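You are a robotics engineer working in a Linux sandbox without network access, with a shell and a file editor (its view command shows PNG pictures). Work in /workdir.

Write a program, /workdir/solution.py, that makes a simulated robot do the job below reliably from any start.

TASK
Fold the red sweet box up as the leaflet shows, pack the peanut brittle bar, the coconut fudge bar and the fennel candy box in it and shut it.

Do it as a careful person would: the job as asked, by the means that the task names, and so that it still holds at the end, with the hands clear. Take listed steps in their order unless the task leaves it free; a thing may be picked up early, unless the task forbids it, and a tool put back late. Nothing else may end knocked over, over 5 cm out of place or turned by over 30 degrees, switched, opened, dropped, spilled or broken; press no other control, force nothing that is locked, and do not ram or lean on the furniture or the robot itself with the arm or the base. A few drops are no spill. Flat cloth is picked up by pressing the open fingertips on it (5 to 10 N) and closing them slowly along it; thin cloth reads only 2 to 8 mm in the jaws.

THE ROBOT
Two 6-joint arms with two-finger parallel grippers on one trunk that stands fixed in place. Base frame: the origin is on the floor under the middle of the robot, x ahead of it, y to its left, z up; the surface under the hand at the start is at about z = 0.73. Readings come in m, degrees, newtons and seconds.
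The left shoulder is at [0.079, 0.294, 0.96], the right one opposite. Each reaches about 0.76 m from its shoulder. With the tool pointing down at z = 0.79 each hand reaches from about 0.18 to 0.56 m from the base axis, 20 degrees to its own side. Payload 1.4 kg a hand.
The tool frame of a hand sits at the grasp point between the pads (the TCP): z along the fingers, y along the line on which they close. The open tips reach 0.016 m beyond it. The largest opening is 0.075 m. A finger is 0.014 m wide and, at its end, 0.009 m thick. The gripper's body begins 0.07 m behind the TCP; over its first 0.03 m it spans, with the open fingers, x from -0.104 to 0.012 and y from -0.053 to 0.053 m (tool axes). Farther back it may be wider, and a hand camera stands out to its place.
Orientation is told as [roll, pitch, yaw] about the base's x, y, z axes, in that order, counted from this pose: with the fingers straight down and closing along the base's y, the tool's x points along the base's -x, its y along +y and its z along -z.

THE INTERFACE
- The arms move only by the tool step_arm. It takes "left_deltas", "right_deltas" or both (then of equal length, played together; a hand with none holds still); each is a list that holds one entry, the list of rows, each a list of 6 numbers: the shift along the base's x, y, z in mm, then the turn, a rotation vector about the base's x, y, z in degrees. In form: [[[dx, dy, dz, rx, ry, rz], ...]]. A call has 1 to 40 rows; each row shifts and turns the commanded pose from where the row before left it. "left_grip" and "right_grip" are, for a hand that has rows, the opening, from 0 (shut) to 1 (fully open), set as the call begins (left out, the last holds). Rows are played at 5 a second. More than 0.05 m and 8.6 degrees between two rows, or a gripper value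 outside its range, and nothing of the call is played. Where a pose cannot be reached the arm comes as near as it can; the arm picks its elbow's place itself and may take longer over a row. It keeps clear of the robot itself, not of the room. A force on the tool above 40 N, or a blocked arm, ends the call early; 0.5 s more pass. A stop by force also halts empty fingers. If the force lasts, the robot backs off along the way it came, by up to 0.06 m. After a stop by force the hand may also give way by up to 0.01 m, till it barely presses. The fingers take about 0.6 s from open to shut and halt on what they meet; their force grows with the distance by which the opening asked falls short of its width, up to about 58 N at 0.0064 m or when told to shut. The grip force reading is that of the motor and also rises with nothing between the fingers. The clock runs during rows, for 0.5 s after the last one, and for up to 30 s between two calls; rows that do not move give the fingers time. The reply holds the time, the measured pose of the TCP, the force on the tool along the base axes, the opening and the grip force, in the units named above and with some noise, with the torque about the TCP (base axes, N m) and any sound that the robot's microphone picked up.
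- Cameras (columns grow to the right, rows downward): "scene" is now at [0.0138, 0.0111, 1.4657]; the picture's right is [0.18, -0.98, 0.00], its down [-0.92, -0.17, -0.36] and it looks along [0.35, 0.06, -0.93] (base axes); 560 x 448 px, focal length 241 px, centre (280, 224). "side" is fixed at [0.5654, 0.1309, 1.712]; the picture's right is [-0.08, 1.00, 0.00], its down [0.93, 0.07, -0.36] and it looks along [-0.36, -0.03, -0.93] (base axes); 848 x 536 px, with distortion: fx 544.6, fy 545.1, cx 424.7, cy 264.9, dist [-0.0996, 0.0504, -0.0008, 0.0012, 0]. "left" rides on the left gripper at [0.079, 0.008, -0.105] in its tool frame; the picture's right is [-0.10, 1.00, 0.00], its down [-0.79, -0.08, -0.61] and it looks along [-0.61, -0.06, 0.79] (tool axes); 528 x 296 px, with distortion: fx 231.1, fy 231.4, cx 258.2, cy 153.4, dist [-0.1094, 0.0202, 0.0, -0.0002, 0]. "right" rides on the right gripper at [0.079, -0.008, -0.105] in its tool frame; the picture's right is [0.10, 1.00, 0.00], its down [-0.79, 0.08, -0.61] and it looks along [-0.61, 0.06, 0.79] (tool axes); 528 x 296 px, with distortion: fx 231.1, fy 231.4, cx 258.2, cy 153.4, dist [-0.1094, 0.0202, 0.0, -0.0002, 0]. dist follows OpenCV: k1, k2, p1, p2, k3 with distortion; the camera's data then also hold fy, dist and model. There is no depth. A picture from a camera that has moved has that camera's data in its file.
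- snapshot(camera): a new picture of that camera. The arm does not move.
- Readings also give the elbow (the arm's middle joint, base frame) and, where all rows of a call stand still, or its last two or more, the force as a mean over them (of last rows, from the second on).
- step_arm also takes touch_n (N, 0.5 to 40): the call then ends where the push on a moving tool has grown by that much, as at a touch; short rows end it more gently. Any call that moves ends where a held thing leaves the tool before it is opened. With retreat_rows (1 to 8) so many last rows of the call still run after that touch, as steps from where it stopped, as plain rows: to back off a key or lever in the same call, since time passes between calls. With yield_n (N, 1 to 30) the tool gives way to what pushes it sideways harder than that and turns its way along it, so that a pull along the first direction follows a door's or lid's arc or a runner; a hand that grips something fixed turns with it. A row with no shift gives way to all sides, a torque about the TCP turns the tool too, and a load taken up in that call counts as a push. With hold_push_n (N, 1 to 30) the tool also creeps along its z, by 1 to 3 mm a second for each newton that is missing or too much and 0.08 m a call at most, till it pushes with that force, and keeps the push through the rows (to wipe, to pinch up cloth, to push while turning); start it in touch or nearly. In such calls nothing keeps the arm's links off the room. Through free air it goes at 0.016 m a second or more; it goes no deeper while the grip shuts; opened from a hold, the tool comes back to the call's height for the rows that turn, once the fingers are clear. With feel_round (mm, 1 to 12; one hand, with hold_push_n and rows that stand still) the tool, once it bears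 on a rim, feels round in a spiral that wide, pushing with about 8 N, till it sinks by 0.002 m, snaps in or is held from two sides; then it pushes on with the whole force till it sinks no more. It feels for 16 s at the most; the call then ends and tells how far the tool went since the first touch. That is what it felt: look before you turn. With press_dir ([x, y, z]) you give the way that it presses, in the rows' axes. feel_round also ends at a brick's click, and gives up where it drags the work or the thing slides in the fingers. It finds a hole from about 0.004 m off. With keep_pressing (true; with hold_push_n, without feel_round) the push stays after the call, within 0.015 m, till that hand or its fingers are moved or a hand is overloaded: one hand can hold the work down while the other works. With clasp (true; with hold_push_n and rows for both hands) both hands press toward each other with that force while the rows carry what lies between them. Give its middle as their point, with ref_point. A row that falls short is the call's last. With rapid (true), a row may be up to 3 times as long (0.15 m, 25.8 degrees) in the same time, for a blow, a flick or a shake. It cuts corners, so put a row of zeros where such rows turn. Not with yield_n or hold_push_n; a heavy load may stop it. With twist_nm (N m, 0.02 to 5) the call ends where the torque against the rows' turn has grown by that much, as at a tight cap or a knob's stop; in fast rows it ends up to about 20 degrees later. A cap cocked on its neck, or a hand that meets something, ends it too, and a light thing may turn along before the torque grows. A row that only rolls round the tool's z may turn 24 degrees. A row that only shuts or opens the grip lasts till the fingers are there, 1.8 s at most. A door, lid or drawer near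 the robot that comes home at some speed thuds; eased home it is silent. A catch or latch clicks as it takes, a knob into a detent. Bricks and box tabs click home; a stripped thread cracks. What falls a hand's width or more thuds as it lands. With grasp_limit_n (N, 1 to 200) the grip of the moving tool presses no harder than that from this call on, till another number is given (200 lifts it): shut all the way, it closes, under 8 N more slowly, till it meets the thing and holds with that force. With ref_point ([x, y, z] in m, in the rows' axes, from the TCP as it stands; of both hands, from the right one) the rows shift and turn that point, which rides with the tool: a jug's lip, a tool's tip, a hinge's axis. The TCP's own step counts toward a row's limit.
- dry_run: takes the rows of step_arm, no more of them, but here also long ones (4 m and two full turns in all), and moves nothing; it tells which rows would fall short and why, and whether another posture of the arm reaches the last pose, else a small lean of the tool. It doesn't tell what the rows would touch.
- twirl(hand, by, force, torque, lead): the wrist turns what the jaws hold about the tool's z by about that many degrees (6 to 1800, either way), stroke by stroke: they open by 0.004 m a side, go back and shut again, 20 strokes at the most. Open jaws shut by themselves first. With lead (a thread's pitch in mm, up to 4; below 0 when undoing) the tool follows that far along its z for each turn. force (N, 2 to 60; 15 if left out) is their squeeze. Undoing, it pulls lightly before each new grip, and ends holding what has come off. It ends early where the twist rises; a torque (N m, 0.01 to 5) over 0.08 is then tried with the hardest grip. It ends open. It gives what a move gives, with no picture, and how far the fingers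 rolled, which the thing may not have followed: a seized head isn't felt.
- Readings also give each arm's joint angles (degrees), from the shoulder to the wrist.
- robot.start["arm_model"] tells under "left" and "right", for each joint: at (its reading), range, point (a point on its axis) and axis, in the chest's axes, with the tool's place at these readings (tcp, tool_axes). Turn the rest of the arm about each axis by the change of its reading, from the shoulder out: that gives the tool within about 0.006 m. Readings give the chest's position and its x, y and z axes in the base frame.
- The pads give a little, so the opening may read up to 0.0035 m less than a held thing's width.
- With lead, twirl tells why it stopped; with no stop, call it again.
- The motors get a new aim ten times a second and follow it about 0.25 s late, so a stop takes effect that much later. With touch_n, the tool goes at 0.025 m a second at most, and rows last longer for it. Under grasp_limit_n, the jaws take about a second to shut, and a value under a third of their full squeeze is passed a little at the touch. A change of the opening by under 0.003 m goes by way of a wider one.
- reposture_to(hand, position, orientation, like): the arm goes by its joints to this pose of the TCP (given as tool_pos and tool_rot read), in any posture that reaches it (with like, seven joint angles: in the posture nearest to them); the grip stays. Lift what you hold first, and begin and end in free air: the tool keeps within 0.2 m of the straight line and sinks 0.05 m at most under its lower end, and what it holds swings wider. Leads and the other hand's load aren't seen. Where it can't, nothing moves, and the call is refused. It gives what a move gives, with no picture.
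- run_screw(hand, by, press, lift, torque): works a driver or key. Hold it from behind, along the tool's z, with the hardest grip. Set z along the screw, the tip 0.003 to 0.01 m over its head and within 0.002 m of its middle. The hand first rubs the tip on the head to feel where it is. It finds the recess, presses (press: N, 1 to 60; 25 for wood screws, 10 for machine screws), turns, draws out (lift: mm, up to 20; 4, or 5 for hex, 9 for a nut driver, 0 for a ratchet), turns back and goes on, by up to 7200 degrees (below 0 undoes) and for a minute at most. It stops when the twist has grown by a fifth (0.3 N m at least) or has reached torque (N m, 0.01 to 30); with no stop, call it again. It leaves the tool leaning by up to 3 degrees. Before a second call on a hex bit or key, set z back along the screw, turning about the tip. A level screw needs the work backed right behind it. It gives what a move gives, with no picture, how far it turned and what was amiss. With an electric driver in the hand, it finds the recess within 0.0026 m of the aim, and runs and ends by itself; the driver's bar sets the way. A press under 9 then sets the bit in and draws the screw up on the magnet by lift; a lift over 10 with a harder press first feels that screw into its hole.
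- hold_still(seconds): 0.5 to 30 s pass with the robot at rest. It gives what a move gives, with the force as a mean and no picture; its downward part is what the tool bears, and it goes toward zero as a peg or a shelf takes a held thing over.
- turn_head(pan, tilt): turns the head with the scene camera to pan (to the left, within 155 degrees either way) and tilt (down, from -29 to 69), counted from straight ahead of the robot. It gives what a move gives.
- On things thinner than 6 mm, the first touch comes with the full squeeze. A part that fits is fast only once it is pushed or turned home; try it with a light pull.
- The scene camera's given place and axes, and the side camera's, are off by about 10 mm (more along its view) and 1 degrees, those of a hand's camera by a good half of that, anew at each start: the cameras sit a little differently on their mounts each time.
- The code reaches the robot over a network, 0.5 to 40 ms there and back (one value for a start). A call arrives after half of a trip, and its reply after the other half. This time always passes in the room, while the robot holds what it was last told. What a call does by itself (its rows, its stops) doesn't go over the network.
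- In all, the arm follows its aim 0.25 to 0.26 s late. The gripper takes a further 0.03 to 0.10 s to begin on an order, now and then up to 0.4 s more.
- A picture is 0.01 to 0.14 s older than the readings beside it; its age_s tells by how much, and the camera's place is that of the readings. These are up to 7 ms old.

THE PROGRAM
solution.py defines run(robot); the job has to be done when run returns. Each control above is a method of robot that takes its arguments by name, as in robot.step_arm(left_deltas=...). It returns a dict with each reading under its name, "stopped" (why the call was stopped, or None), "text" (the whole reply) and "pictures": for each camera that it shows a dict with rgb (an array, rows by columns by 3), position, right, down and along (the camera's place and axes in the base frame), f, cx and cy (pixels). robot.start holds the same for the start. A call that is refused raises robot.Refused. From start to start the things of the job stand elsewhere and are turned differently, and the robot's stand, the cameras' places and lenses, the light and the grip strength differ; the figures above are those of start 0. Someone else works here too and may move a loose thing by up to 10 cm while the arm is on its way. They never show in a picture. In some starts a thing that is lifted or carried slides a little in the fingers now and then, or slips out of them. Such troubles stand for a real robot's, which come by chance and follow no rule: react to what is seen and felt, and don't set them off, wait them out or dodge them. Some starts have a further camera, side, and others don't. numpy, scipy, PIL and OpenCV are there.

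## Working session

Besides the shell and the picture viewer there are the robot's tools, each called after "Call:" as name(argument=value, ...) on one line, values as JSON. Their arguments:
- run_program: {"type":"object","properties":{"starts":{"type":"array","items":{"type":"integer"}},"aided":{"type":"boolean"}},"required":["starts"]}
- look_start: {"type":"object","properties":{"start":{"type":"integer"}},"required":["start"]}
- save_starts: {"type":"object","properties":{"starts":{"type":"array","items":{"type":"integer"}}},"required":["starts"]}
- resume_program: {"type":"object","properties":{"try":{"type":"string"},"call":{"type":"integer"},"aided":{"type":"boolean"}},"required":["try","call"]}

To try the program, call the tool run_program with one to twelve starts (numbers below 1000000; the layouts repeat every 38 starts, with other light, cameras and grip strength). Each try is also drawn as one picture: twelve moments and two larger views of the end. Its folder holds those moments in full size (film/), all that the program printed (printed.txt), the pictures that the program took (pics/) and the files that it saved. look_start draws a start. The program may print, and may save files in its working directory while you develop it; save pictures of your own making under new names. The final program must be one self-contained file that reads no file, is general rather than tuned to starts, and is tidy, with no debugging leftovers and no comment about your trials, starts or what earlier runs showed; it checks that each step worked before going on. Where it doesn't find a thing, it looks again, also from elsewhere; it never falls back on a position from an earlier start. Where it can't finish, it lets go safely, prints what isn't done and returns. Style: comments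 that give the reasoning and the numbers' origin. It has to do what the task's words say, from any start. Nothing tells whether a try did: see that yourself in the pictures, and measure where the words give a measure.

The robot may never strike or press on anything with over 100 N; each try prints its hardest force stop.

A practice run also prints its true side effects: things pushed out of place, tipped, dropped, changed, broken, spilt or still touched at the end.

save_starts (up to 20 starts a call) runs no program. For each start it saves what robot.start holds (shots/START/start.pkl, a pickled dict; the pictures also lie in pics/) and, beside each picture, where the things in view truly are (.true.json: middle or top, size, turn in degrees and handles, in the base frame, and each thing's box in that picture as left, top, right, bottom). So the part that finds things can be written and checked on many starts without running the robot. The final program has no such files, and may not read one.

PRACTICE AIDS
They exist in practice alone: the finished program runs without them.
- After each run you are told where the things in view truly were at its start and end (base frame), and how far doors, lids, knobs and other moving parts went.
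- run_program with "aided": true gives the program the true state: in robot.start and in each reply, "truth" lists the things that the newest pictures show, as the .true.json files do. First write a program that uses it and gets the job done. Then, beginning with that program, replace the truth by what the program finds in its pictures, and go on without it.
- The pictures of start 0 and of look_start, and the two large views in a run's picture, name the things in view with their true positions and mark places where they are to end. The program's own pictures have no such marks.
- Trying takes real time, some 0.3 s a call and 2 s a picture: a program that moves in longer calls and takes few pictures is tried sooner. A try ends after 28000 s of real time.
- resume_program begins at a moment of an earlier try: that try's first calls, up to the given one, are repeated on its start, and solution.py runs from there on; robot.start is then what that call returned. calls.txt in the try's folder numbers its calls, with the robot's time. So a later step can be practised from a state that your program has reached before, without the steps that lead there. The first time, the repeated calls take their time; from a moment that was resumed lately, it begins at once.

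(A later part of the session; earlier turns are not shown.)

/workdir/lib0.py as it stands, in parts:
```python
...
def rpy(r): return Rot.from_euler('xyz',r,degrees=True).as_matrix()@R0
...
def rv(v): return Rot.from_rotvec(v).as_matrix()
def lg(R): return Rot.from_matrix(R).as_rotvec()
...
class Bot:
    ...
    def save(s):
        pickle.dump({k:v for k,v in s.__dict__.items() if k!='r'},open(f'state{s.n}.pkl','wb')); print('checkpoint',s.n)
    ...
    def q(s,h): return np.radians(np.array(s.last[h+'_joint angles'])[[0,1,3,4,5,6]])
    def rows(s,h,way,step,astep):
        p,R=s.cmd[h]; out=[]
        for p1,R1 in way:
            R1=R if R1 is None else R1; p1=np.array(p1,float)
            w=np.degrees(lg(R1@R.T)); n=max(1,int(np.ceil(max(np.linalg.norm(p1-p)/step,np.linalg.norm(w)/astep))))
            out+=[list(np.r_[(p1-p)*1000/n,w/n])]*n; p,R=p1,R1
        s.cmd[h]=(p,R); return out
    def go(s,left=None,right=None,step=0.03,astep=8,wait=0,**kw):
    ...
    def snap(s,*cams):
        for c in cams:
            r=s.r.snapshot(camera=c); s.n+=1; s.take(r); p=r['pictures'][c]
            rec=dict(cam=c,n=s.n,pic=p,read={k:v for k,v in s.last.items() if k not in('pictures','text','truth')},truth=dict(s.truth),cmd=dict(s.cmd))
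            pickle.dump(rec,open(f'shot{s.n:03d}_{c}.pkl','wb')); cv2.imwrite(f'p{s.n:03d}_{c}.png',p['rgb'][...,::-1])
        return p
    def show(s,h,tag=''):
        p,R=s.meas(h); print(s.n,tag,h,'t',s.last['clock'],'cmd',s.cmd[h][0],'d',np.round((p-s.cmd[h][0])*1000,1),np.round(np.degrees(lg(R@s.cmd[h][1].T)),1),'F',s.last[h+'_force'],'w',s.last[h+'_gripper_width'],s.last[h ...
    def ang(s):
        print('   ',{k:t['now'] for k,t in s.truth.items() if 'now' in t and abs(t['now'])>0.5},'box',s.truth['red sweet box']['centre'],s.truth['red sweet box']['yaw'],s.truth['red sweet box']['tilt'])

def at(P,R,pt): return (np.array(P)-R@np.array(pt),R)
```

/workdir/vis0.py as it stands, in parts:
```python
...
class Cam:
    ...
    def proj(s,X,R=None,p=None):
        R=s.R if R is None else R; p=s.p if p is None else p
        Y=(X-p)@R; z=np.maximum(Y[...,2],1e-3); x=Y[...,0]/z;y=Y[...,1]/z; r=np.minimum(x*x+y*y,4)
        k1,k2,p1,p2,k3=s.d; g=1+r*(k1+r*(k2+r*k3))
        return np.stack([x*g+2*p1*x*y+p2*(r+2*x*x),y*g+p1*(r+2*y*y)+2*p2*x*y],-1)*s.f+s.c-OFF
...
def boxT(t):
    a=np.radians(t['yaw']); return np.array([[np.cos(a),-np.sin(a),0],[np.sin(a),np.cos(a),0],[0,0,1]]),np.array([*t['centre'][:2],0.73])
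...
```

View /workdir/v/a.png

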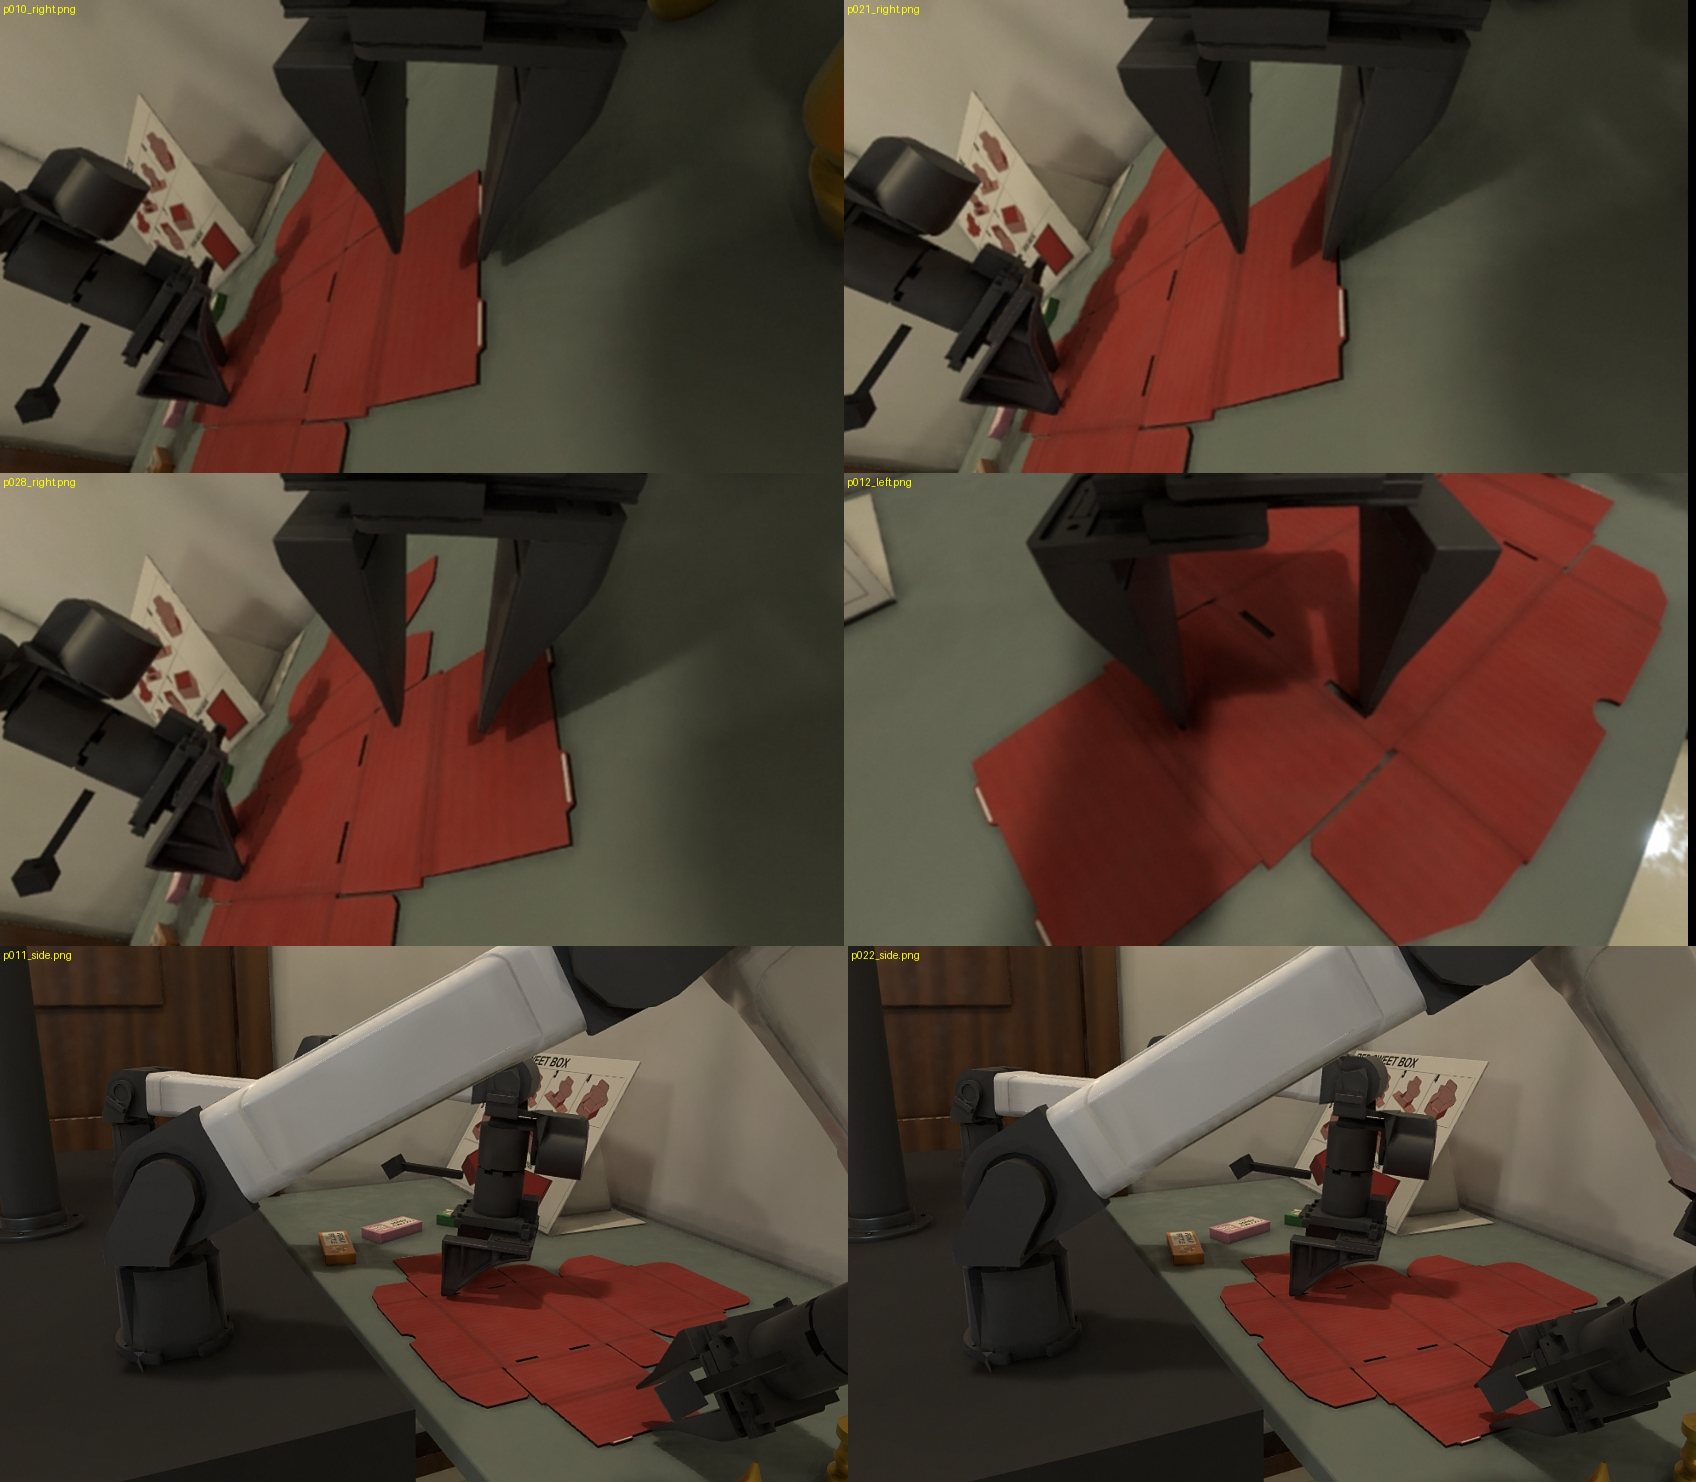

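```bash
cd /workdir; cat > t2.py <<'E'
from vis0 import *
import glob,json
# right half outline, from the tuck flap's middle to the front wall's middle
V=np.array([(60,297),(69,295),(76,288),(78.5,279),(78.5,238.5),(82,238.5),(82,232.5),(138,213),(138,177),(124,154),(108,135),(95,127),(82,124.5),
 (90,123),(123,119),(145,106),(145,64),(142,62),(90,61),(93.3,59),(161.5,59),(161.5,55.5),(228.5,54),(228.5,-54),(161.5,-55.5),(161.5,-59),(93.3,-59),
 (90,-61),(142,-62),(145,-64),(145,-106),(123,-119),(90,-123),(11,-123.5)],float)
skip={18,19,17,25,26,27,12,4,20,24,5}
def samples(V):
    P=[];N=[];I=[];W=[]
    for sx in (1,-1):
        U=V*(sx,1)
        segs=[(U[i],U[i+1],i) for i in range(len(U)-1) if i not in skip]+[(U[0]*(0,1),U[0],-1)]
        for a,b,i in segs:
            L=np.linalg.norm(b-a); n=max(1,int(L/4)); 
            for t in (np.arange(n)+.5)/n:
                p=a+(b-a)*t
                if i==22 and 15<abs(p[1])<46: continue
                if L>15 and min(t,1-t)*L<2: continue
                P.append(p);d=(b-a)/L;N.append(sx*np.array([-d[1],d[0]]));I.append(i)
    P=np.array(P)/1000;return np.c_[P,np.full(len(P),.003)],np.c_[N,np.zeros(len(P))],np.array(I)
def red(rgb):
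    a=rgb.astype(np.float32); return a[...,0]-1.1*a[...,1]
def measure(c,F,R,p,P,N,rng):
    u=c.proj(P,R,p); T=np.c_[N[:,1],-N[:,0],N[:,2]]; t=c.proj(P+T*1e-3,R,p)-u; n=np.c_[-t[:,1],t[:,0]]; n/=np.linalg.norm(n,axis=1)[:,None]+1e-9
    n*=np.sign(((c.proj(P+N*1e-3,R,p)-u)*n).sum(1))[:,None]
    s=np.arange(-rng-3,rng+3.01,.5); q=u[:,None]+n[:,None]*s[None,:,None]
    pr=cv2.remap(F,q[...,0].astype(np.float32),q[...,1].astype(np.float32),cv2.INTER_LINEAR,borderMode=cv2.BORDER_REPLICATE)
    G=cv2.remap(c.rgb[...,1].astype(np.float32),q[...,0].astype(np.float32),q[...,1].astype(np.float32),cv2.INTER_LINEAR)
    g=(pr[:,4:-8]-pr[:,8:-4]); ss=s[6:-6]
    a=pr[:,:-12]; b=pr[:,12:]
    sc=np.where((a>15)&(b<0.25*a)&(G[:,12:]>0.8*G[:,:-12]),g/np.maximum(a,15),0)*np.exp(-(ss/rng)**2/2)
    k=sc.argmax(1); i=np.arange(len(k)); kk=np.clip(k,1,len(ss)-2)
    y0,y1,y2=g[i,kk-1],g[i,kk],g[i,kk+1]; off=np.clip(.5*(y0-y2)/np.minimum(y0-2*y1+y2,-1e-6),-1,1)
    m=u+n*(ss[kk]+.5*off)[:,None]
    ok=(sc[i,k]>0.2)&(m[:,0]>4)&(m[:,0]<c.w-5)&(m[:,1]>4)&(m[:,1]<c.h-5)&(((P-p)@R)[:,2]>.02)
    return m,n,ok
def fit(c,R,p,P,N,rngs=(25,20,12,8,4,2,2)):
    F=red(c.rgb)
    for rng in rngs:
        m,n,ok=measure(c,F,R,p,P,N,rng)
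        f=lambda x:np.r_[((c.proj(P[ok],R@rv(x[:3]),p+x[3:])-m[ok])*n[ok]).sum(1),x[:3]*rng*3,x[3:]*rng*10]
        r=least_squares(f,np.zeros(6),loss='cauchy',f_scale=max(.4,rng/5),x_scale=.01); R=R@rv(r.x[:3]);p=p+r.x[3:]
    return R,p,ok.sum(),np.median(np.abs(r.fun))
if __name__=='__main__':
    P,N,I=samples(V); out=[]
    for f in sorted(glob.glob('runs/004_start6/shot*_right.pkl'))[:13]+['runs/004_start6/shot037_left.pkl']:
        s=pickle.load(open(f,'rb')); c=Cam(s['pic']); Rb,pb=boxT(s['truth']['red sweet box'])
        R,p,n,e=fit(c,Rb.T@c.R,Rb.T@(c.p-pb),P,N); print(f[-17:],n,round(e,2),np.round((Rb@p+pb-c.p)*1000,1),np.round(np.degrees(lg(Rb@R@c.R.T)),1)); out.append((c,R,p))
    for s in (1,3,4,5,6,9,10,11,16,22,23):
        c=Cam(pickle.load(open(f'shots/{s}/start.pkl','rb'))['pictures']['scene']); Rb,pb=boxT([t for t in json.load(open(f'shots/{s}/pics/000_scene.true.json'))['things'] if t['name']=='red sweet box'][0])
        R,p,n,e=fit(c,Rb.T@c.R,Rb.T@(c.p-pb),P,N); print(s,n,round(e,2),np.round((Rb@p+pb-c.p)*1000,1),np.round(np.degrees(lg(Rb@R@c.R.T)),1)); out.append((c,R,p))
    pickle.dump(out,open('v/fits.pkl','wb'))
    acc=[]
    for c,R,p in out:
        xs=np.arange(0,240,.25)/1000; ys=np.arange(305,-135,-.25)/1000
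        for sx in (1,-1):
            X=np.stack([*np.meshgrid(xs*sx,ys),np.full((len(ys),len(xs)),.003)],-1); uv=c.proj(X,R,p).astype(np.float32)
            im=cv2.remap(c.rgb,uv[...,0],uv[...,1],cv2.INTER_CUBIC).astype(np.float32)
            res=(c.f[0]/np.linalg.norm(X-p,axis=2)/1000)*(p[2]/np.linalg.norm(X-p,axis=2))**.5
            w=cv2.erode((im.max(2)>55).astype(np.uint8),np.ones((3,3)))*.999+.001
            w=w*res**4*(im.max(2)>0)
            acc=[acc[0]+im*w[...,None],acc[1]+w] if acc else [im*w[...,None],w]
    im=np.clip(acc[0]/(acc[1][...,None]+1e-9)*1.7,0,255).astype(np.uint8); np.save('v/avg.npy',im)
    for v in V: cv2.circle(im,(int(v[0]*4),int((305-v[1])*4)),2,(255,255,0),-1)
    cv2.imwrite('v/a.png',im[...,::-1])
E
python3 t2.py
```

```text
shot003_right.pkl 296 0.22 [-3.9  2.6  1.5] [ 1.1  0.7 -2.3]
shot005_right.pkl 222 0.2 [-4.1  4.   0.8] [ 1.   0.2 -2.3]
shot007_right.pkl 223 0.22 [-4.3  4.3  1. ] [ 0.9  0.3 -2.3]
shot009_right.pkl 282 0.14 [-4.4  1.2  0.9] [ 1.1  0.9 -2. ]
shot011_right.pkl 239 0.21 [-4.8  2.8 -0.2] [ 0.8  0.6 -2. ]
shot013_right.pkl 145 0.12 [-6.6 -3.9 -2.6] [ 0.6  1.1 -2.3]
shot015_right.pkl 276 0.2 [-4.5  3.4  1.5] [ 1.5  0.4 -2.1]
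shot017_right.pkl 171 0.15 [1.4 6.3 1.9] [ 1.7 -0.6 -1.7]
shot019_right.pkl 262 0.18 [-7.8 -4.1 -2. ] [ 1.8  1.  -2. ]
shot021_right.pkl 236 0.2 [-6.6 -9.3 -2.9] [ 1.1  1.3 -2.1]
shot023_right.pkl 262 0.19 [-4.5  2.7  1.6] [ 1.6  0.4 -2.2]
shot025_right.pkl 208 0.19 [-4.4  1.9  0.7] [ 1.7  0.4 -2.3]
shot027_right.pkl 205 0.22 [-7.7 -0.9 -1.7] [ 1.4  1.2 -2. ]
/shot037_left.pkl 320 0.18 [ 3.3 30.1  1.6] [3.2 5.1 1.7]
1 356 0.19 [ -0.  -22.4  13.9] [ 0.7 -1.5 -1. ]
3 340 0.2 [-11.5  -8.   11.1] [ 0.4 -0.7  0.1]
4 292 0.2 [ 3.5  1.2 -3.3] [0.3 0.5 0.4]
5 358 0.2 [ -6.6   8.6 -21.7] [0.3 0.2 0.9]
6 358 0.22 [  6.3 -10.8   4.4] [ 0.3 -0.   0.4]
9 302 0.18 [  4.8 -10.1  32.1] [-0.1 -0.7 -0.8]
10 346 0.19 [2.1 4.2 9.9] [ 0.2 -1.1  0.6]
11 356 0.18 [-1.8 -5.7 10.6] [0.6 0.1 0.4]
16 334 0.2 [16.5  2.   3.9] [ 0.7 -0.1  1.1]
22 342 0.18 [ -4.8 -11.5  12.6] [-0.2  0.4  0.4]
23 344 0.19 [1.8 4.7 9.7] [-0.4  1.  -0.3]
```

View /workdir/v/a.png

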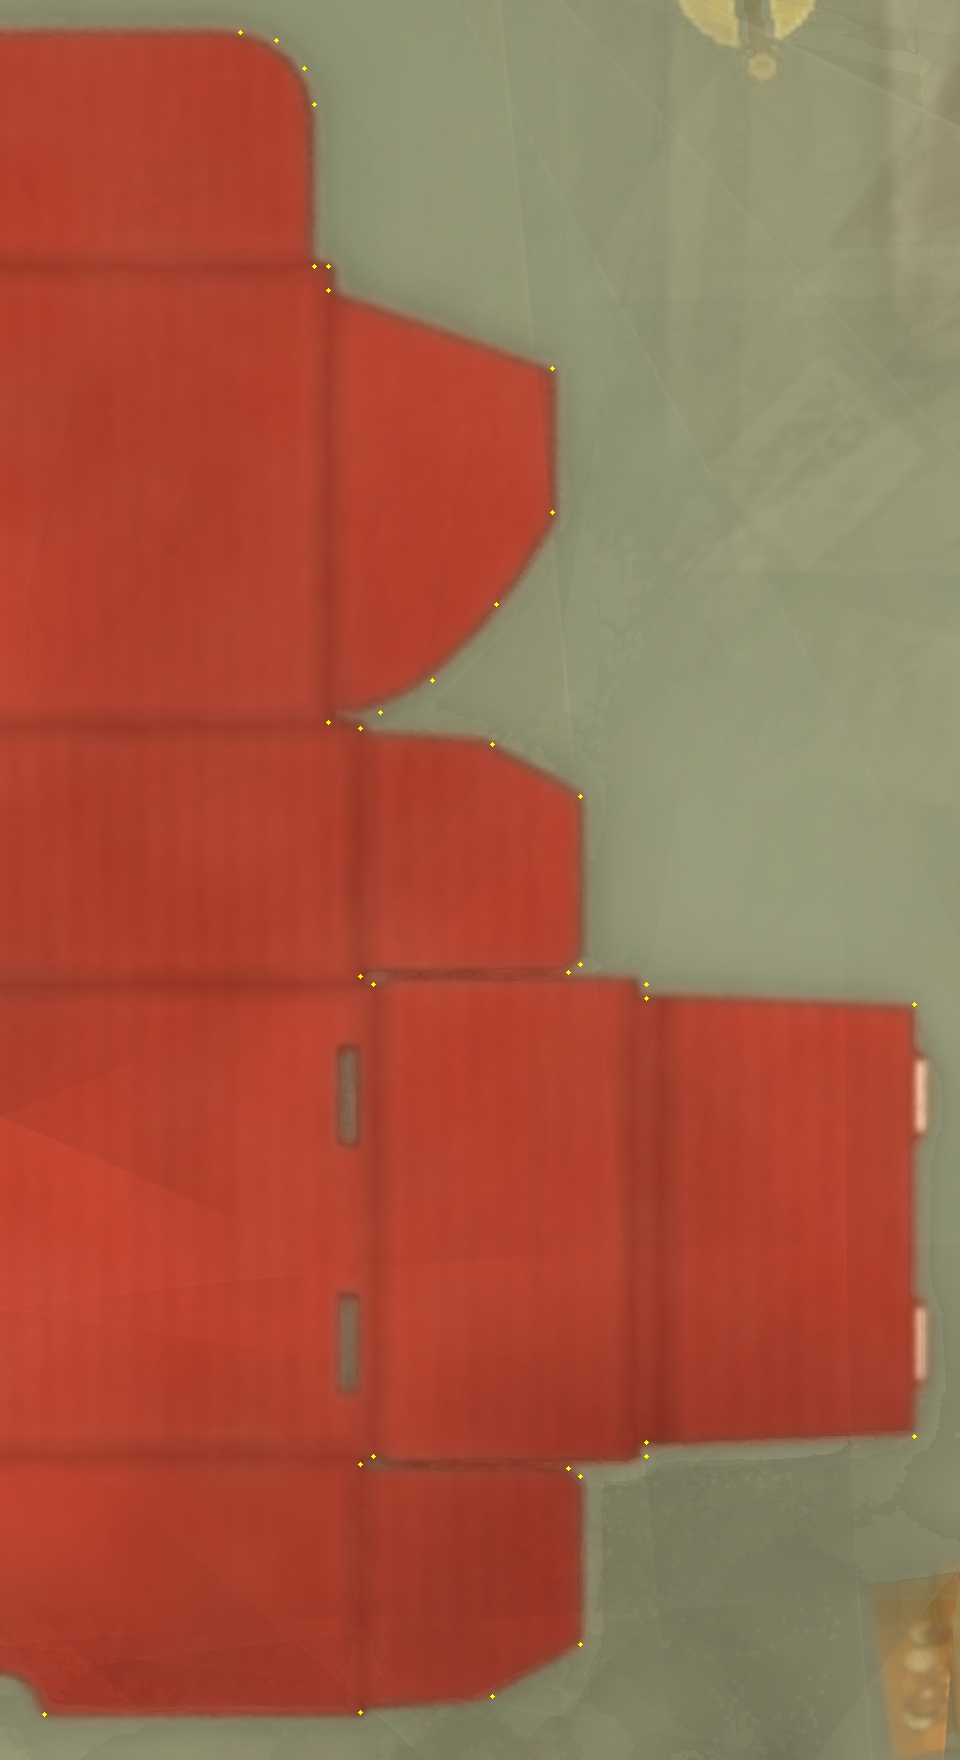

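```bash
cd /workdir
cat > t3.py <<'E'
from vis0 import *
ims=[]
for f in ['runs/004_start6/shot023_right.pkl','runs/004_start6/shot041_right.pkl','runs/004_start6/shot044_right.pkl','runs/005_start6/shot012_left.pkl']:
    s=pickle.load(open(f,'rb')); c=Cam(s['pic']); h=s['cam']; r=s['read']; R=rpy(r[h+'_tool_rot']);p=np.array(r[h+'_tool_pos']);w=r[h+'_gripper_width']
    im=cv2.resize(np.clip(255*(c.rgb/255.)**.6*1.2,0,255).astype(np.uint8),None,fx=5,fy=5,interpolation=cv2.INTER_CUBIC)
    for sy in (1,-1):
        for x in (-.005,0,.005):
          for z in (0,.016):
            u=c.proj(p+R@np.array([x,sy*w/2,z])); cv2.circle(im,tuple(int(v) for v in (u+.5)*5),2,(255,255,0),-1)
    ims.append(im[550:1100,800:1800]); print(R.T@(c.p-p),w)
cv2.imwrite('v/a.png',np.vstack([np.hstack(ims[:2]),np.hstack(ims[2:])])[...,::-1])
E
python3 t3.py
```

```text
[ 0.0793 -0.0085 -0.1046] 0.0747
[ 0.0791 -0.0083 -0.105 ] 0.0221
[ 0.079  -0.008  -0.1049] 0.0
[ 0.0782  0.009  -0.1036] 0.0752
```

View /workdir/v/a.png

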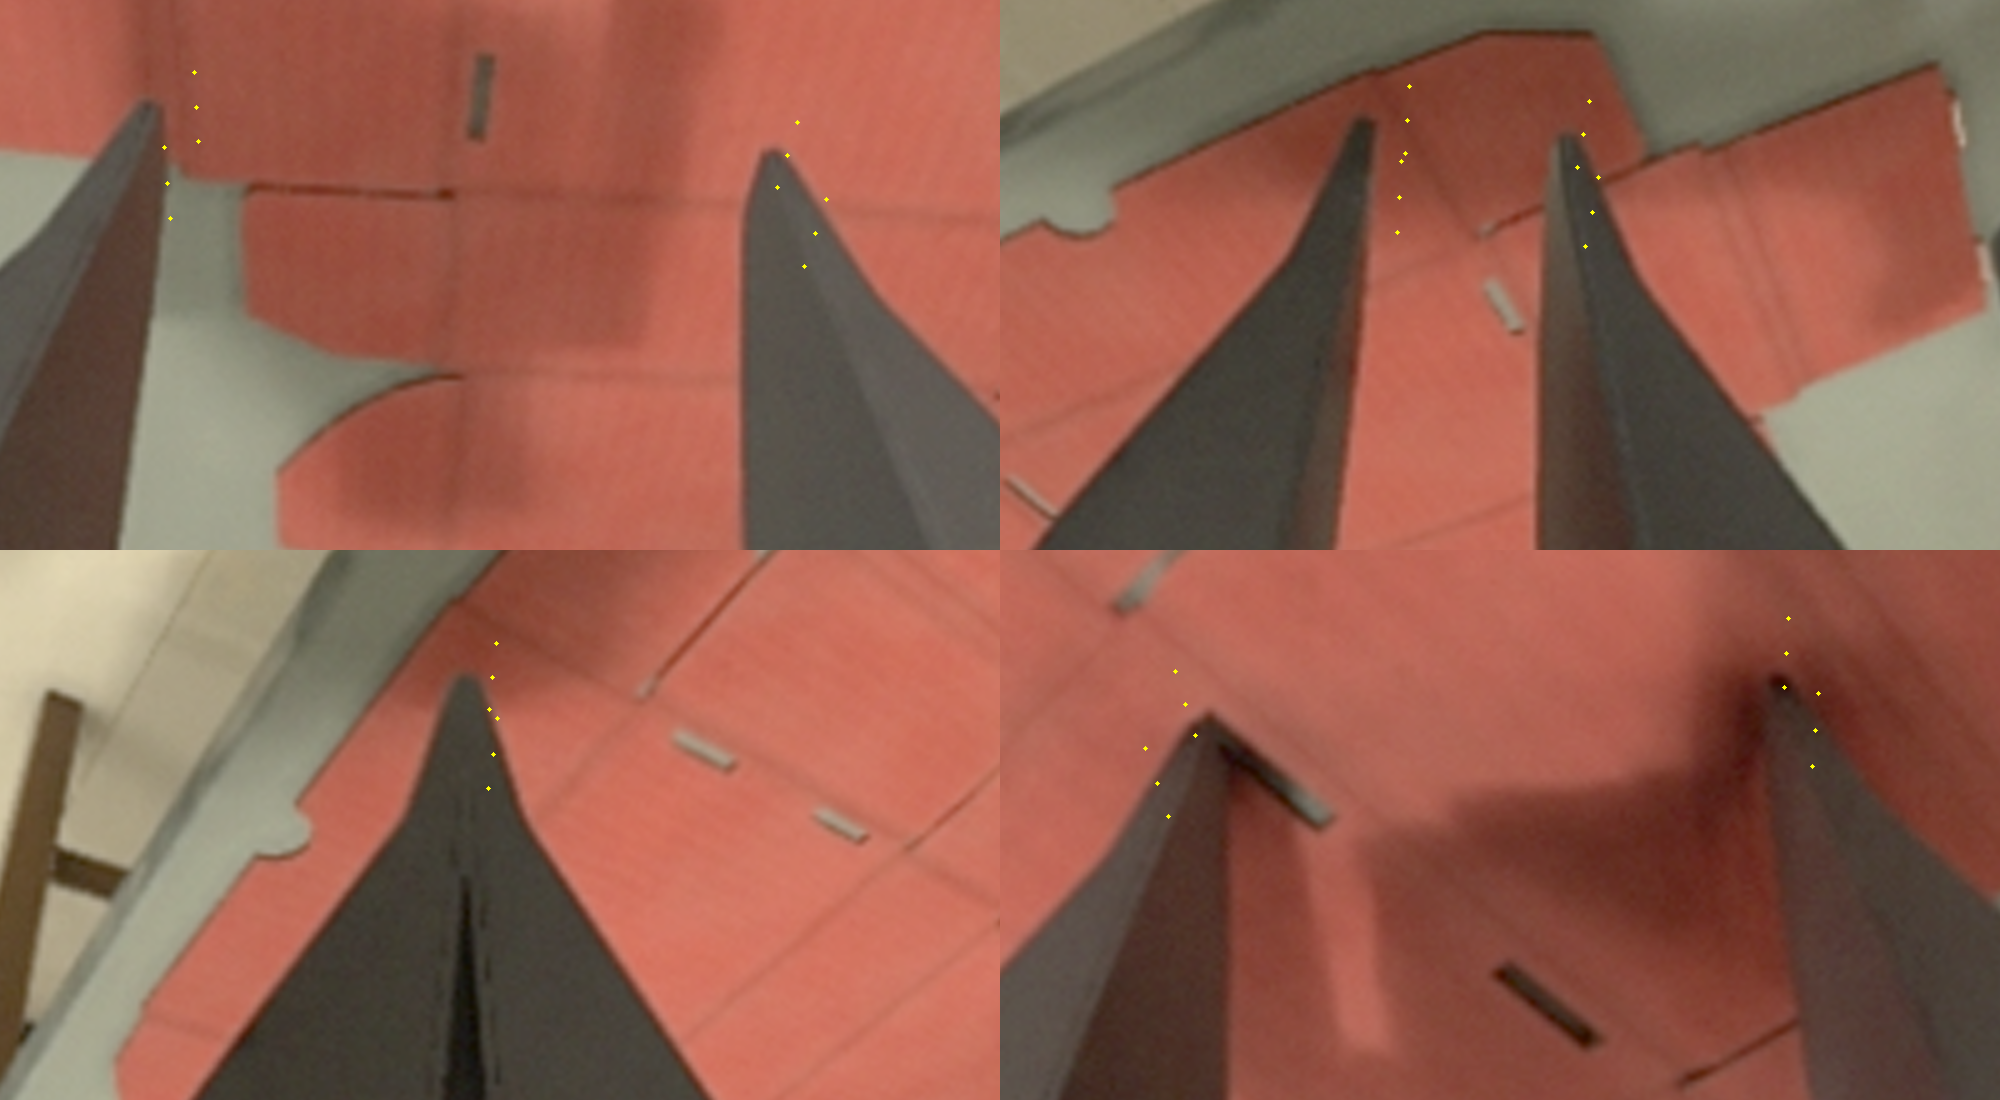

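```bash
cd /workdir; cat > solution.py <<'E'
import sys; sys.path.insert(0,'/workdir')
from lib0 import *
def run(robot):
    b=Bot(robot); t=time.time()
    b.go(left=((0.3,0.3,0.97),rpy([0,0,0])),right=((0.33,-0.2,0.85),rpy([0,0,0])),right_grip=0.5); b.snap('right')
    for r,p in [(0,0),(8,0),(18,0),(30,0),(42,0),(52,0),(62,0),(-8,0),(-25,0),(-45,0),(10,-8),(10,-18),(10,-30),(10,10),(10,20),(10,30),(35,-20),(35,20)]:
        R=rpy([r,p,0]); tip=(0,-0.019*np.sign(r),0.016); P=np.array((0.35,-0.17,0.733))
        b.go(right=[at(P+(0,0,.02),b.cmd['right'][1],tip),at(P+(0,0,.02),R,tip),at(P+(0,0,.005),R,tip),at(P-(0,0,.008),R,tip)],wait=1); b.show('right',(r,p)); b.snap('right')
    print(time.time()-t)
E
```

```text
(no output)
```

Call:
run_program(starts=[6], aided=true)

```text
start 6: the program ran to its end; ended at 39 s after 38 calls; force stops 0; side effects: sweet box is still touched; picture: runs/006_start6/film.png
truly, at the start (base frame, m): red sweet box middle [0.402, -0.125, 0.731], turned -92.0 degrees; peanut brittle bar middle [0.309, 0.16, 0.738], turned -101.0 degrees; red sweet box inside top [0.406, -0.125, 0.733], turned -92.0 degrees; coconut fudge bar middle [0.414, 0.204, 0.738], turned -159.0 degrees; fennel candy box middle [0.538, 0.208, 0.739], turned 126.0 degrees; red sweet box front wall middle [0.311, -0.121, 0.731], turned to 0.0 degrees (shut 90.0, open 0.0); red sweet box left inner wall middle [0.41, 0.072, 0.731], turned to 0.0 degrees (shut 90.0, open 0.0); red sweet box right front ear middle [0.308, -0.237, 0.731], turned to -0.0 degrees (shut 90.0, open 0.0); red sweet box left wall top middle [0.408, 0.037, 0.731], turned to 0.0 degrees (shut 90.0, open 0.0); red sweet box left front ear middle [0.316, -0.005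, 0.731], turned to -0.0 degrees (shut 90.0, open 0.0); red sweet box left outer wall middle [0.407, 0.001, 0.731], turned to -0.0 degrees (shut 90.0, open 0.0); red sweet box right outer wall middle [0.398, -0.251, 0.731], turned to -0.0 degrees (shut 90.0, open 0.0); red sweet box right wall top middle [0.396, -0.286, 0.731], turned to 0.0 degrees (shut 90.0, open 0.0); red sweet box back wall middle [0.494, -0.128, 0.731], turned to -0.0 degrees (shut 90.0, open 0.0); red sweet box right inner wall middle [0.395, -0.322, 0.731], turned to 0.0 degrees (shut 90.0, open 0.0); red sweet box right back ear middle [0.488, -0.244, 0.731], turned to 0.0 degrees (shut 90.0, open 0.0)
truly, at the end (base frame, m): red sweet box middle [0.398, -0.121, 0.731], turned -92.0 degrees; peanut brittle bar middle [0.309, 0.16, 0.738], turned -101.0 degrees; red sweet box inside top [0.402, -0.121, 0.733], turned -92.0 degrees; coconut fudge bar middle [0.414, 0.204, 0.738], turned -159.0 degrees; fennel candy box middle [0.538, 0.208, 0.739], turned 126.0 degrees; red sweet box front wall middle [0.307, -0.118, 0.732], turned to 0.1 degrees (shut 90.0, open 0.0); red sweet box right front ear middle [0.304, -0.234, 0.732], turned to 0.0 degrees (shut 90.0, open 0.0); red sweet box right outer wall middle [0.393, -0.247, 0.732], turned to 0.0 degrees (shut 90.0, open 0.0); red sweet box right wall top middle [0.392, -0.283, 0.732], turned to 0.0 degrees (shut 90.0, open 0.0); red sweet box back wall middle [0.49, -0.125, 0.731], turned to 0.0 degrees (shut 90.0, open 0.0); red sweet box right back ear middle [0.484, -0.241, 0.732], turned to 0.0 degrees (shut 90.0, open 0.0); red sweet box right inner wall middle [0.391, -0.318, 0.732], turned to 0.0 degrees (shut 90.0, open 0.0);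 red sweet box left front ear middle [0.312, -0.001, 0.732], turned to 0.1 degrees (shut 90.0, open 0.0); red sweet box left outer wall middle [0.403, 0.005, 0.732], turned to 0.0 degrees (shut 90.0, open 0.0); red sweet box left back ear middle [0.493, -0.008, 0.732], turned to 0.0 degrees (shut 90.0, open 0.0); red sweet box left wall top middle [0.404, 0.041, 0.732], turned to 0.0 degrees (shut 90.0, open 0.0)
truly, parts that move: red sweet box front wall turns from 90 (shut) to 0 (open) degrees: 0 at the start, 0 to 0.1 on the way, 0.1 at the end; red sweet box left inner wall turns from 90 (shut) to 0 (open) degrees: 0 at the start, 0 to 0 on the way, 0 at the end; red sweet box right front ear turns from 90 (shut) to 0 (open) degrees: -0 at the start, -0 to -0 on the way, 0 at the end; red sweet box left wall top turns from 90 (shut) to 0 (open) degrees: 0 at the start, 0 to 0 on the way, 0 at the end; red sweet box left front ear turns from 90 (shut) to 0 (open) degrees: -0 at the start, -0 to 0.1 on the way, 0.1 at the end; red sweet box left outer wall turns from 90 (shut) to 0 (open) degrees: -0 at the start, -0 to 0.1 on the way, 0 at the end; red sweet box right outer wall turns from 90 (shut) to 0 (open) degrees: -0 at the start, -0 to -0 on the way, 0 at the end; red sweet box right wall top turns from 90 (shut) to 0 (open) degrees: 0 at the start, 0 to 0 on the way, 0 at the end
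3 (0, 0) right t 3.8 cmd [ 0.35  -0.17   0.741] d [5.  0.2 7.6] [ 0.1 -0.7  0.2] F [0.2, -1.5, 4.2] w 0.0376 0.0
5 (8, 0) right t 5.6 cmd [ 0.35   -0.1534  0.7435] d [4.3 2.5 7.8] [ 0.2 -1.   0.1] F [-0.6, 0.8, 5.3] w 0.0376 0.0
7 (18, 0) right t 7.3 cmd [ 0.35   -0.1569  0.7461] d [3.7 2.2 8.8] [ 0.3 -0.6 -0.3] F [0.0, 1.1, 5.0] w 0.0379 0.1
9 (30, 0) right t 9.1 cmd [ 0.35   -0.1615  0.7484] d [3.7 1.4 9.1] [-0.2 -0.5 -0.2] F [-1.2, -0.5, 5.1] w 0.0379 0.1
11 (42, 0) right t 10.9 cmd [ 0.35   -0.1666  0.7496] d [-3.2  2.5  9.7] [ 0.6  0.9 -0. ] F [-1.0, -0.6, 2.0] w 0.0379 0.2
13 (52, 0) right t 12.7 cmd [ 0.35   -0.1709  0.7498] d [-1.6  2.4 10. ] [ 0.9  0.8 -0.3] F [-2.0, 0.1, 5.1] w 0.0381 0.1
15 (62, 0) right t 14.5 cmd [ 0.35   -0.1752  0.7493] d [-0.5  2.6 10.2] [ 1.1  0.8 -0.4] F [-3.4, 1.2, 4.2] w 0.0381 0.0
17 (-8, 0) right t 17.7 cmd [ 0.35   -0.1866  0.7435] d [ 0.7 -0.5  7.9] [0.4 0.  0. ] F [-0.4, -1.8, 5.0] w 0.038 0.0
19 (-25, 0) right t 19.6 cmd [ 0.35   -0.1805  0.7475] d [-0.7 -1.4 12.4] [ 0.3  0.3 -0. ] F [-3.3, -2.2, 7.3] w 0.0378 0.2
21 (-45, 0) right t 21.6 cmd [ 0.35   -0.1721  0.7497] d [-1.2 -1.3 17.1] [-0.2  0.7  0.2] F [-3.1, -2.1, 5.4] w 0.0378 0.2
23 (10, -8) right t 24.4 cmd [ 0.3473 -0.1541  0.7439] d [4.4 2.5 8.7] [-0.1 -0.9 -0.1] F [-1.5, -0.4, 4.6] w 0.038 0.1
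25 (10, -18) right t 26.2 cmd [ 0.3441 -0.1541  0.7431] d [ 3.   0.4 10.1] [ 0.3 -0.7 -0. ] F [-2.2, -0.8, 8.3] w 0.038 0.0
27 (10, -30) right t 28.0 cmd [ 0.3405 -0.1541  0.7415] d [ 4.5  1.  11.8] [ 0.6 -0.9  0.2] F [-4.5, -2.8, 16.0] w 0.0381 0.0
29 (10, 10) right t 30.4 cmd [ 0.3533 -0.1541  0.7438] d [-1.5  0.3  8.2] [-0.5 -0.   0.1] F [-3.1, -0.4, 4.7] w 0.038 0.1
31 (10, 20) right t 32.2 cmd [ 0.3565 -0.1541  0.7429] d [-2.2  1.   9.8] [-0.7 -0.1  0.2] F [-4.7, -0.6, 4.0] w 0.038 0.0
33 (10, 30) right t 34.0 cmd [ 0.3595 -0.1541  0.7415] d [-0.7 -0.1 13.5] [-0.7  0.3  0. ] F [-4.3, -0.8, 5.8] w 0.038 0.2
35 (35, -20) right t 36.8 cmd [ 0.3418 -0.1636  0.7476] d [ 6.3  2.9 10.7] [ 0.7 -1.   0.2] F [-1.9, -1.9, 9.6] w 0.038 0.1
37 (35, 20) right t 39.2 cmd [ 0.3582 -0.1636  0.7476] d [-1.2 -0.3 11.9] [-0.1  0.7  0. ] F [-3.6, -0.2, 5.7] w 0.0377 0.0
75.27400779724121
```

```bash
cd /workdir; python3 - <<'E'
s=open('t2.py').read()
a=s.index('V=np.array'); b=s.index('skip=')
s=s[:a]+'''V=np.array([(60,297.3),(69,294.8),(75.8,288),(78.3,279),(78.3,240),(83.5,238.5),(83.5,231.5),(138.5,212.5),(138.5,175),(124,153.5),(108,137.5),(95,129.5),(84,127),
 (90,122.5),(123,119.5),(145.3,106),(145.3,65.5),(142,62.8),(90,62.8),(93.3,60.3),(159.7,60.3),(159.7,56),(228.5,54),(228.5,-54),(159.7,-56),(159.7,-60.3),(93.3,-60.3),
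 (90,-62.8),(142,-62.8),(145.3,-65.5),(145.3,-106),(123,-119.5),(90,-123),(11,-124)],float)
'''+s[b:]
open('t2.py','w').write(s)
E
cat > t4.py <<'E'
from t2 import *
P,N,I=samples(V); rows=[]
fs=sorted(glob.glob('runs/006_start6/shot*_right.pkl'))
Rc=np.array([[0.10,1,0],[-0.79,0.08,-0.61],[-0.61,0.06,0.79]]).T
for f in fs:
    s=pickle.load(open(f,'rb')); c=Cam(s['pic']); Rb,pb=boxT(s['truth']['red sweet box']); r=s['read']
    Rt=rpy(r['right_tool_rot']);pt=np.array(r['right_tool_pos'])
    R,p,n,e=fit(c,Rb.T@c.R,Rb.T@(c.p-pb),P,N)
    # nominal tool in box frame
    Rtb=R@c.R.T@Rt; ptb=p+R@c.R.T@(pt-c.p)
    nrm=-Rtb[2]; h=ptb[2]-.003
    print(f[-13:-4],n,round(e,2),np.round(r['right_tool_rot']),'n',np.round(nrm,3),'h',round(h*1000,1),' h-model',round(1000*(h-abs(nrm[1])*r['right_gripper_width']/2-nrm[2]*.016),1),'err',np.round((Rb@ptb+pb-pt)*1000,1),np.round(np.degrees(lg(Rb@Rtb@Rt.T)),1))
    rows.append((nrm,h))
E
python3 t4.py
```

```text
002_right 266 0.24 [ 0. -1.  0.] n [ 0.003 -0.025  1.   ] h 123.0  h-model 106.5 err [-5.8  2.3  1.5] [ 1.5  0.5 -2. ]
004_right 152 0.16 [ 0. -1.  0.] n [ 0.002 -0.025  1.   ] h 16.6  h-model 0.1 err [-5.1 -0.2  1. ] [ 1.3  0.5 -2.3]
006_right 160 0.18 [ 8. -1.  0.] n [ 0.003 -0.164  0.986] h 20.4  h-model 1.5 err [-5.9  1.2  2.1] [ 1.3  0.8 -1.9]
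008_right 156 0.19 [18. -1. -0.] n [-0.01  -0.335  0.942] h 25.6  h-model 4.2 err [-5.8  1.2  3.7] [ 1.3  1.2 -1.9]
010_right 124 0.16 [30. -0. -0.] n [-0.018 -0.518  0.855] h 29.8  h-model 6.3 err [-5.3  0.9  5.3] [ 1.4  1.5 -1.7]
012_right 134 0.19 [43.  1.  0.] n [-0.047 -0.695  0.718] h 33.5  h-model 8.8 err [-4.1 -0.7  7.2] [ 1.5  1.8 -1.6]
014_right 143 0.21 [53.  1. -0.] n [-0.046 -0.812  0.582] h 35.0  h-model 10.2 err [-3.6 -0.4  8.2] [ 1.5  1.8 -1.2]
016_right 186 0.23 [63.  1. -0.] n [-0.046 -0.905  0.423] h 33.9  h-model 9.9 err [-3.  -0.7  7.4] [ 1.9  1.8 -1.5]
018_right 153 0.28 [-8.  0.  0.] n [-0.007  0.107  0.994] h 18.7  h-model 0.8 err [-5.   1.1  0.3] [ 1.5  0.3 -2.7]
020_right 105 0.23 [-25.   0.   0.] n [-0.006  0.392  0.92 ] h 26.6  h-model 4.5 err [-4.5  2.1 -0.3] [ 1.6 -0.  -3. ]
022_right 135 0.23 [-45.   1.   0.] n [0.008 0.692 0.722] h 29.5  h-model 4.9 err [-5.1 -0.2 -4.3] [ 1.4 -1.2 -2.8]
024_right 148 0.16 [10. -9. -0.] n [ 0.139 -0.196  0.971] h 21.0  h-model 1.7 err [-6.   1.6  1.4] [ 1.5  0.9 -1.7]
026_right 201 0.16 [ 10. -19.  -0.] n [ 0.305 -0.201  0.931] h 20.7  h-model 2.0 err [-5.6  0.   0.5] [ 1.8  0.9 -1.6]
028_right 211 0.13 [ 11. -31.  -0.] n [ 0.499 -0.196  0.844] h 19.1  h-model 1.8 err [-5.5 -0.4 -1.2] [ 2.1  0.9 -0.8]
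030_right 190 0.22 [10. 10.  0.] n [-0.186 -0.177  0.966] h 22.3  h-model 3.5 err [-4.7  2.3  3.3] [ 0.9  0.7 -2.3]
032_right 177 0.32 [ 9. 20.  0.] n [-0.348 -0.163  0.923] h 23.1  h-model 5.2 err [-3.1  2.8  3.4] [ 0.7  0.5 -2.4]
034_right 161 0.3 [ 9. 30. -0.] n [-0.511 -0.141  0.848] h 25.8  h-model 9.5 err [-2.1  2.6  3.8] [ 0.2  0.4 -2.6]
036_right 173 0.11 [ 36. -21.  -0.] n [ 0.332 -0.58   0.744] h 28.6  h-model 5.7 err [-6.7  0.   3.3] [ 2.   1.6 -1. ]
038_right 163 0.15 [35. 21.  0.] n [-0.373 -0.542  0.753] h 33.3  h-model 11.0 err [-1.3  1.2  6.8] [ 0.8  1.2 -2. ]
```

```bash
cd /workdir
cat > solution.py <<'E'
import sys; sys.path.insert(0,'/workdir')
from lib0 import *
def run(robot):
    b=Bot(robot); t=time.time()
    RR=rpy([0,0,0]); RL=rpy([-5,0,0]); tip=(0,0.0375,0.016)
    b.go(right=[((0.39,-0.16,0.85),RR),((0.39,-0.16,0.76),RR),((0.39,-0.16,0.715),RR)],left=[at((0.408,0.122,0.85),RL,tip),at((0.408,0.122,0.745),RL,tip),at((0.408,0.122,0.726),RL,tip)],wait=1); b.show('left'); b.show('right')
    b.snap('left'); b.save()
    b.go(left=at((0.408,0.094,0.728),RL,tip),step=.01); b.show('left'); b.ang()
    for i in range(1,8):
        a=np.radians(8*i); b.go(left=at((0.408,0.040+0.054*np.cos(a),0.730+0.06*np.sin(a)),RL,tip),step=.005); b.show('left'); b.ang()
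        if i in (3,7): b.snap('left','side')
    b.save()
    print(time.time()-t)
E
```

```text
(no output)
```

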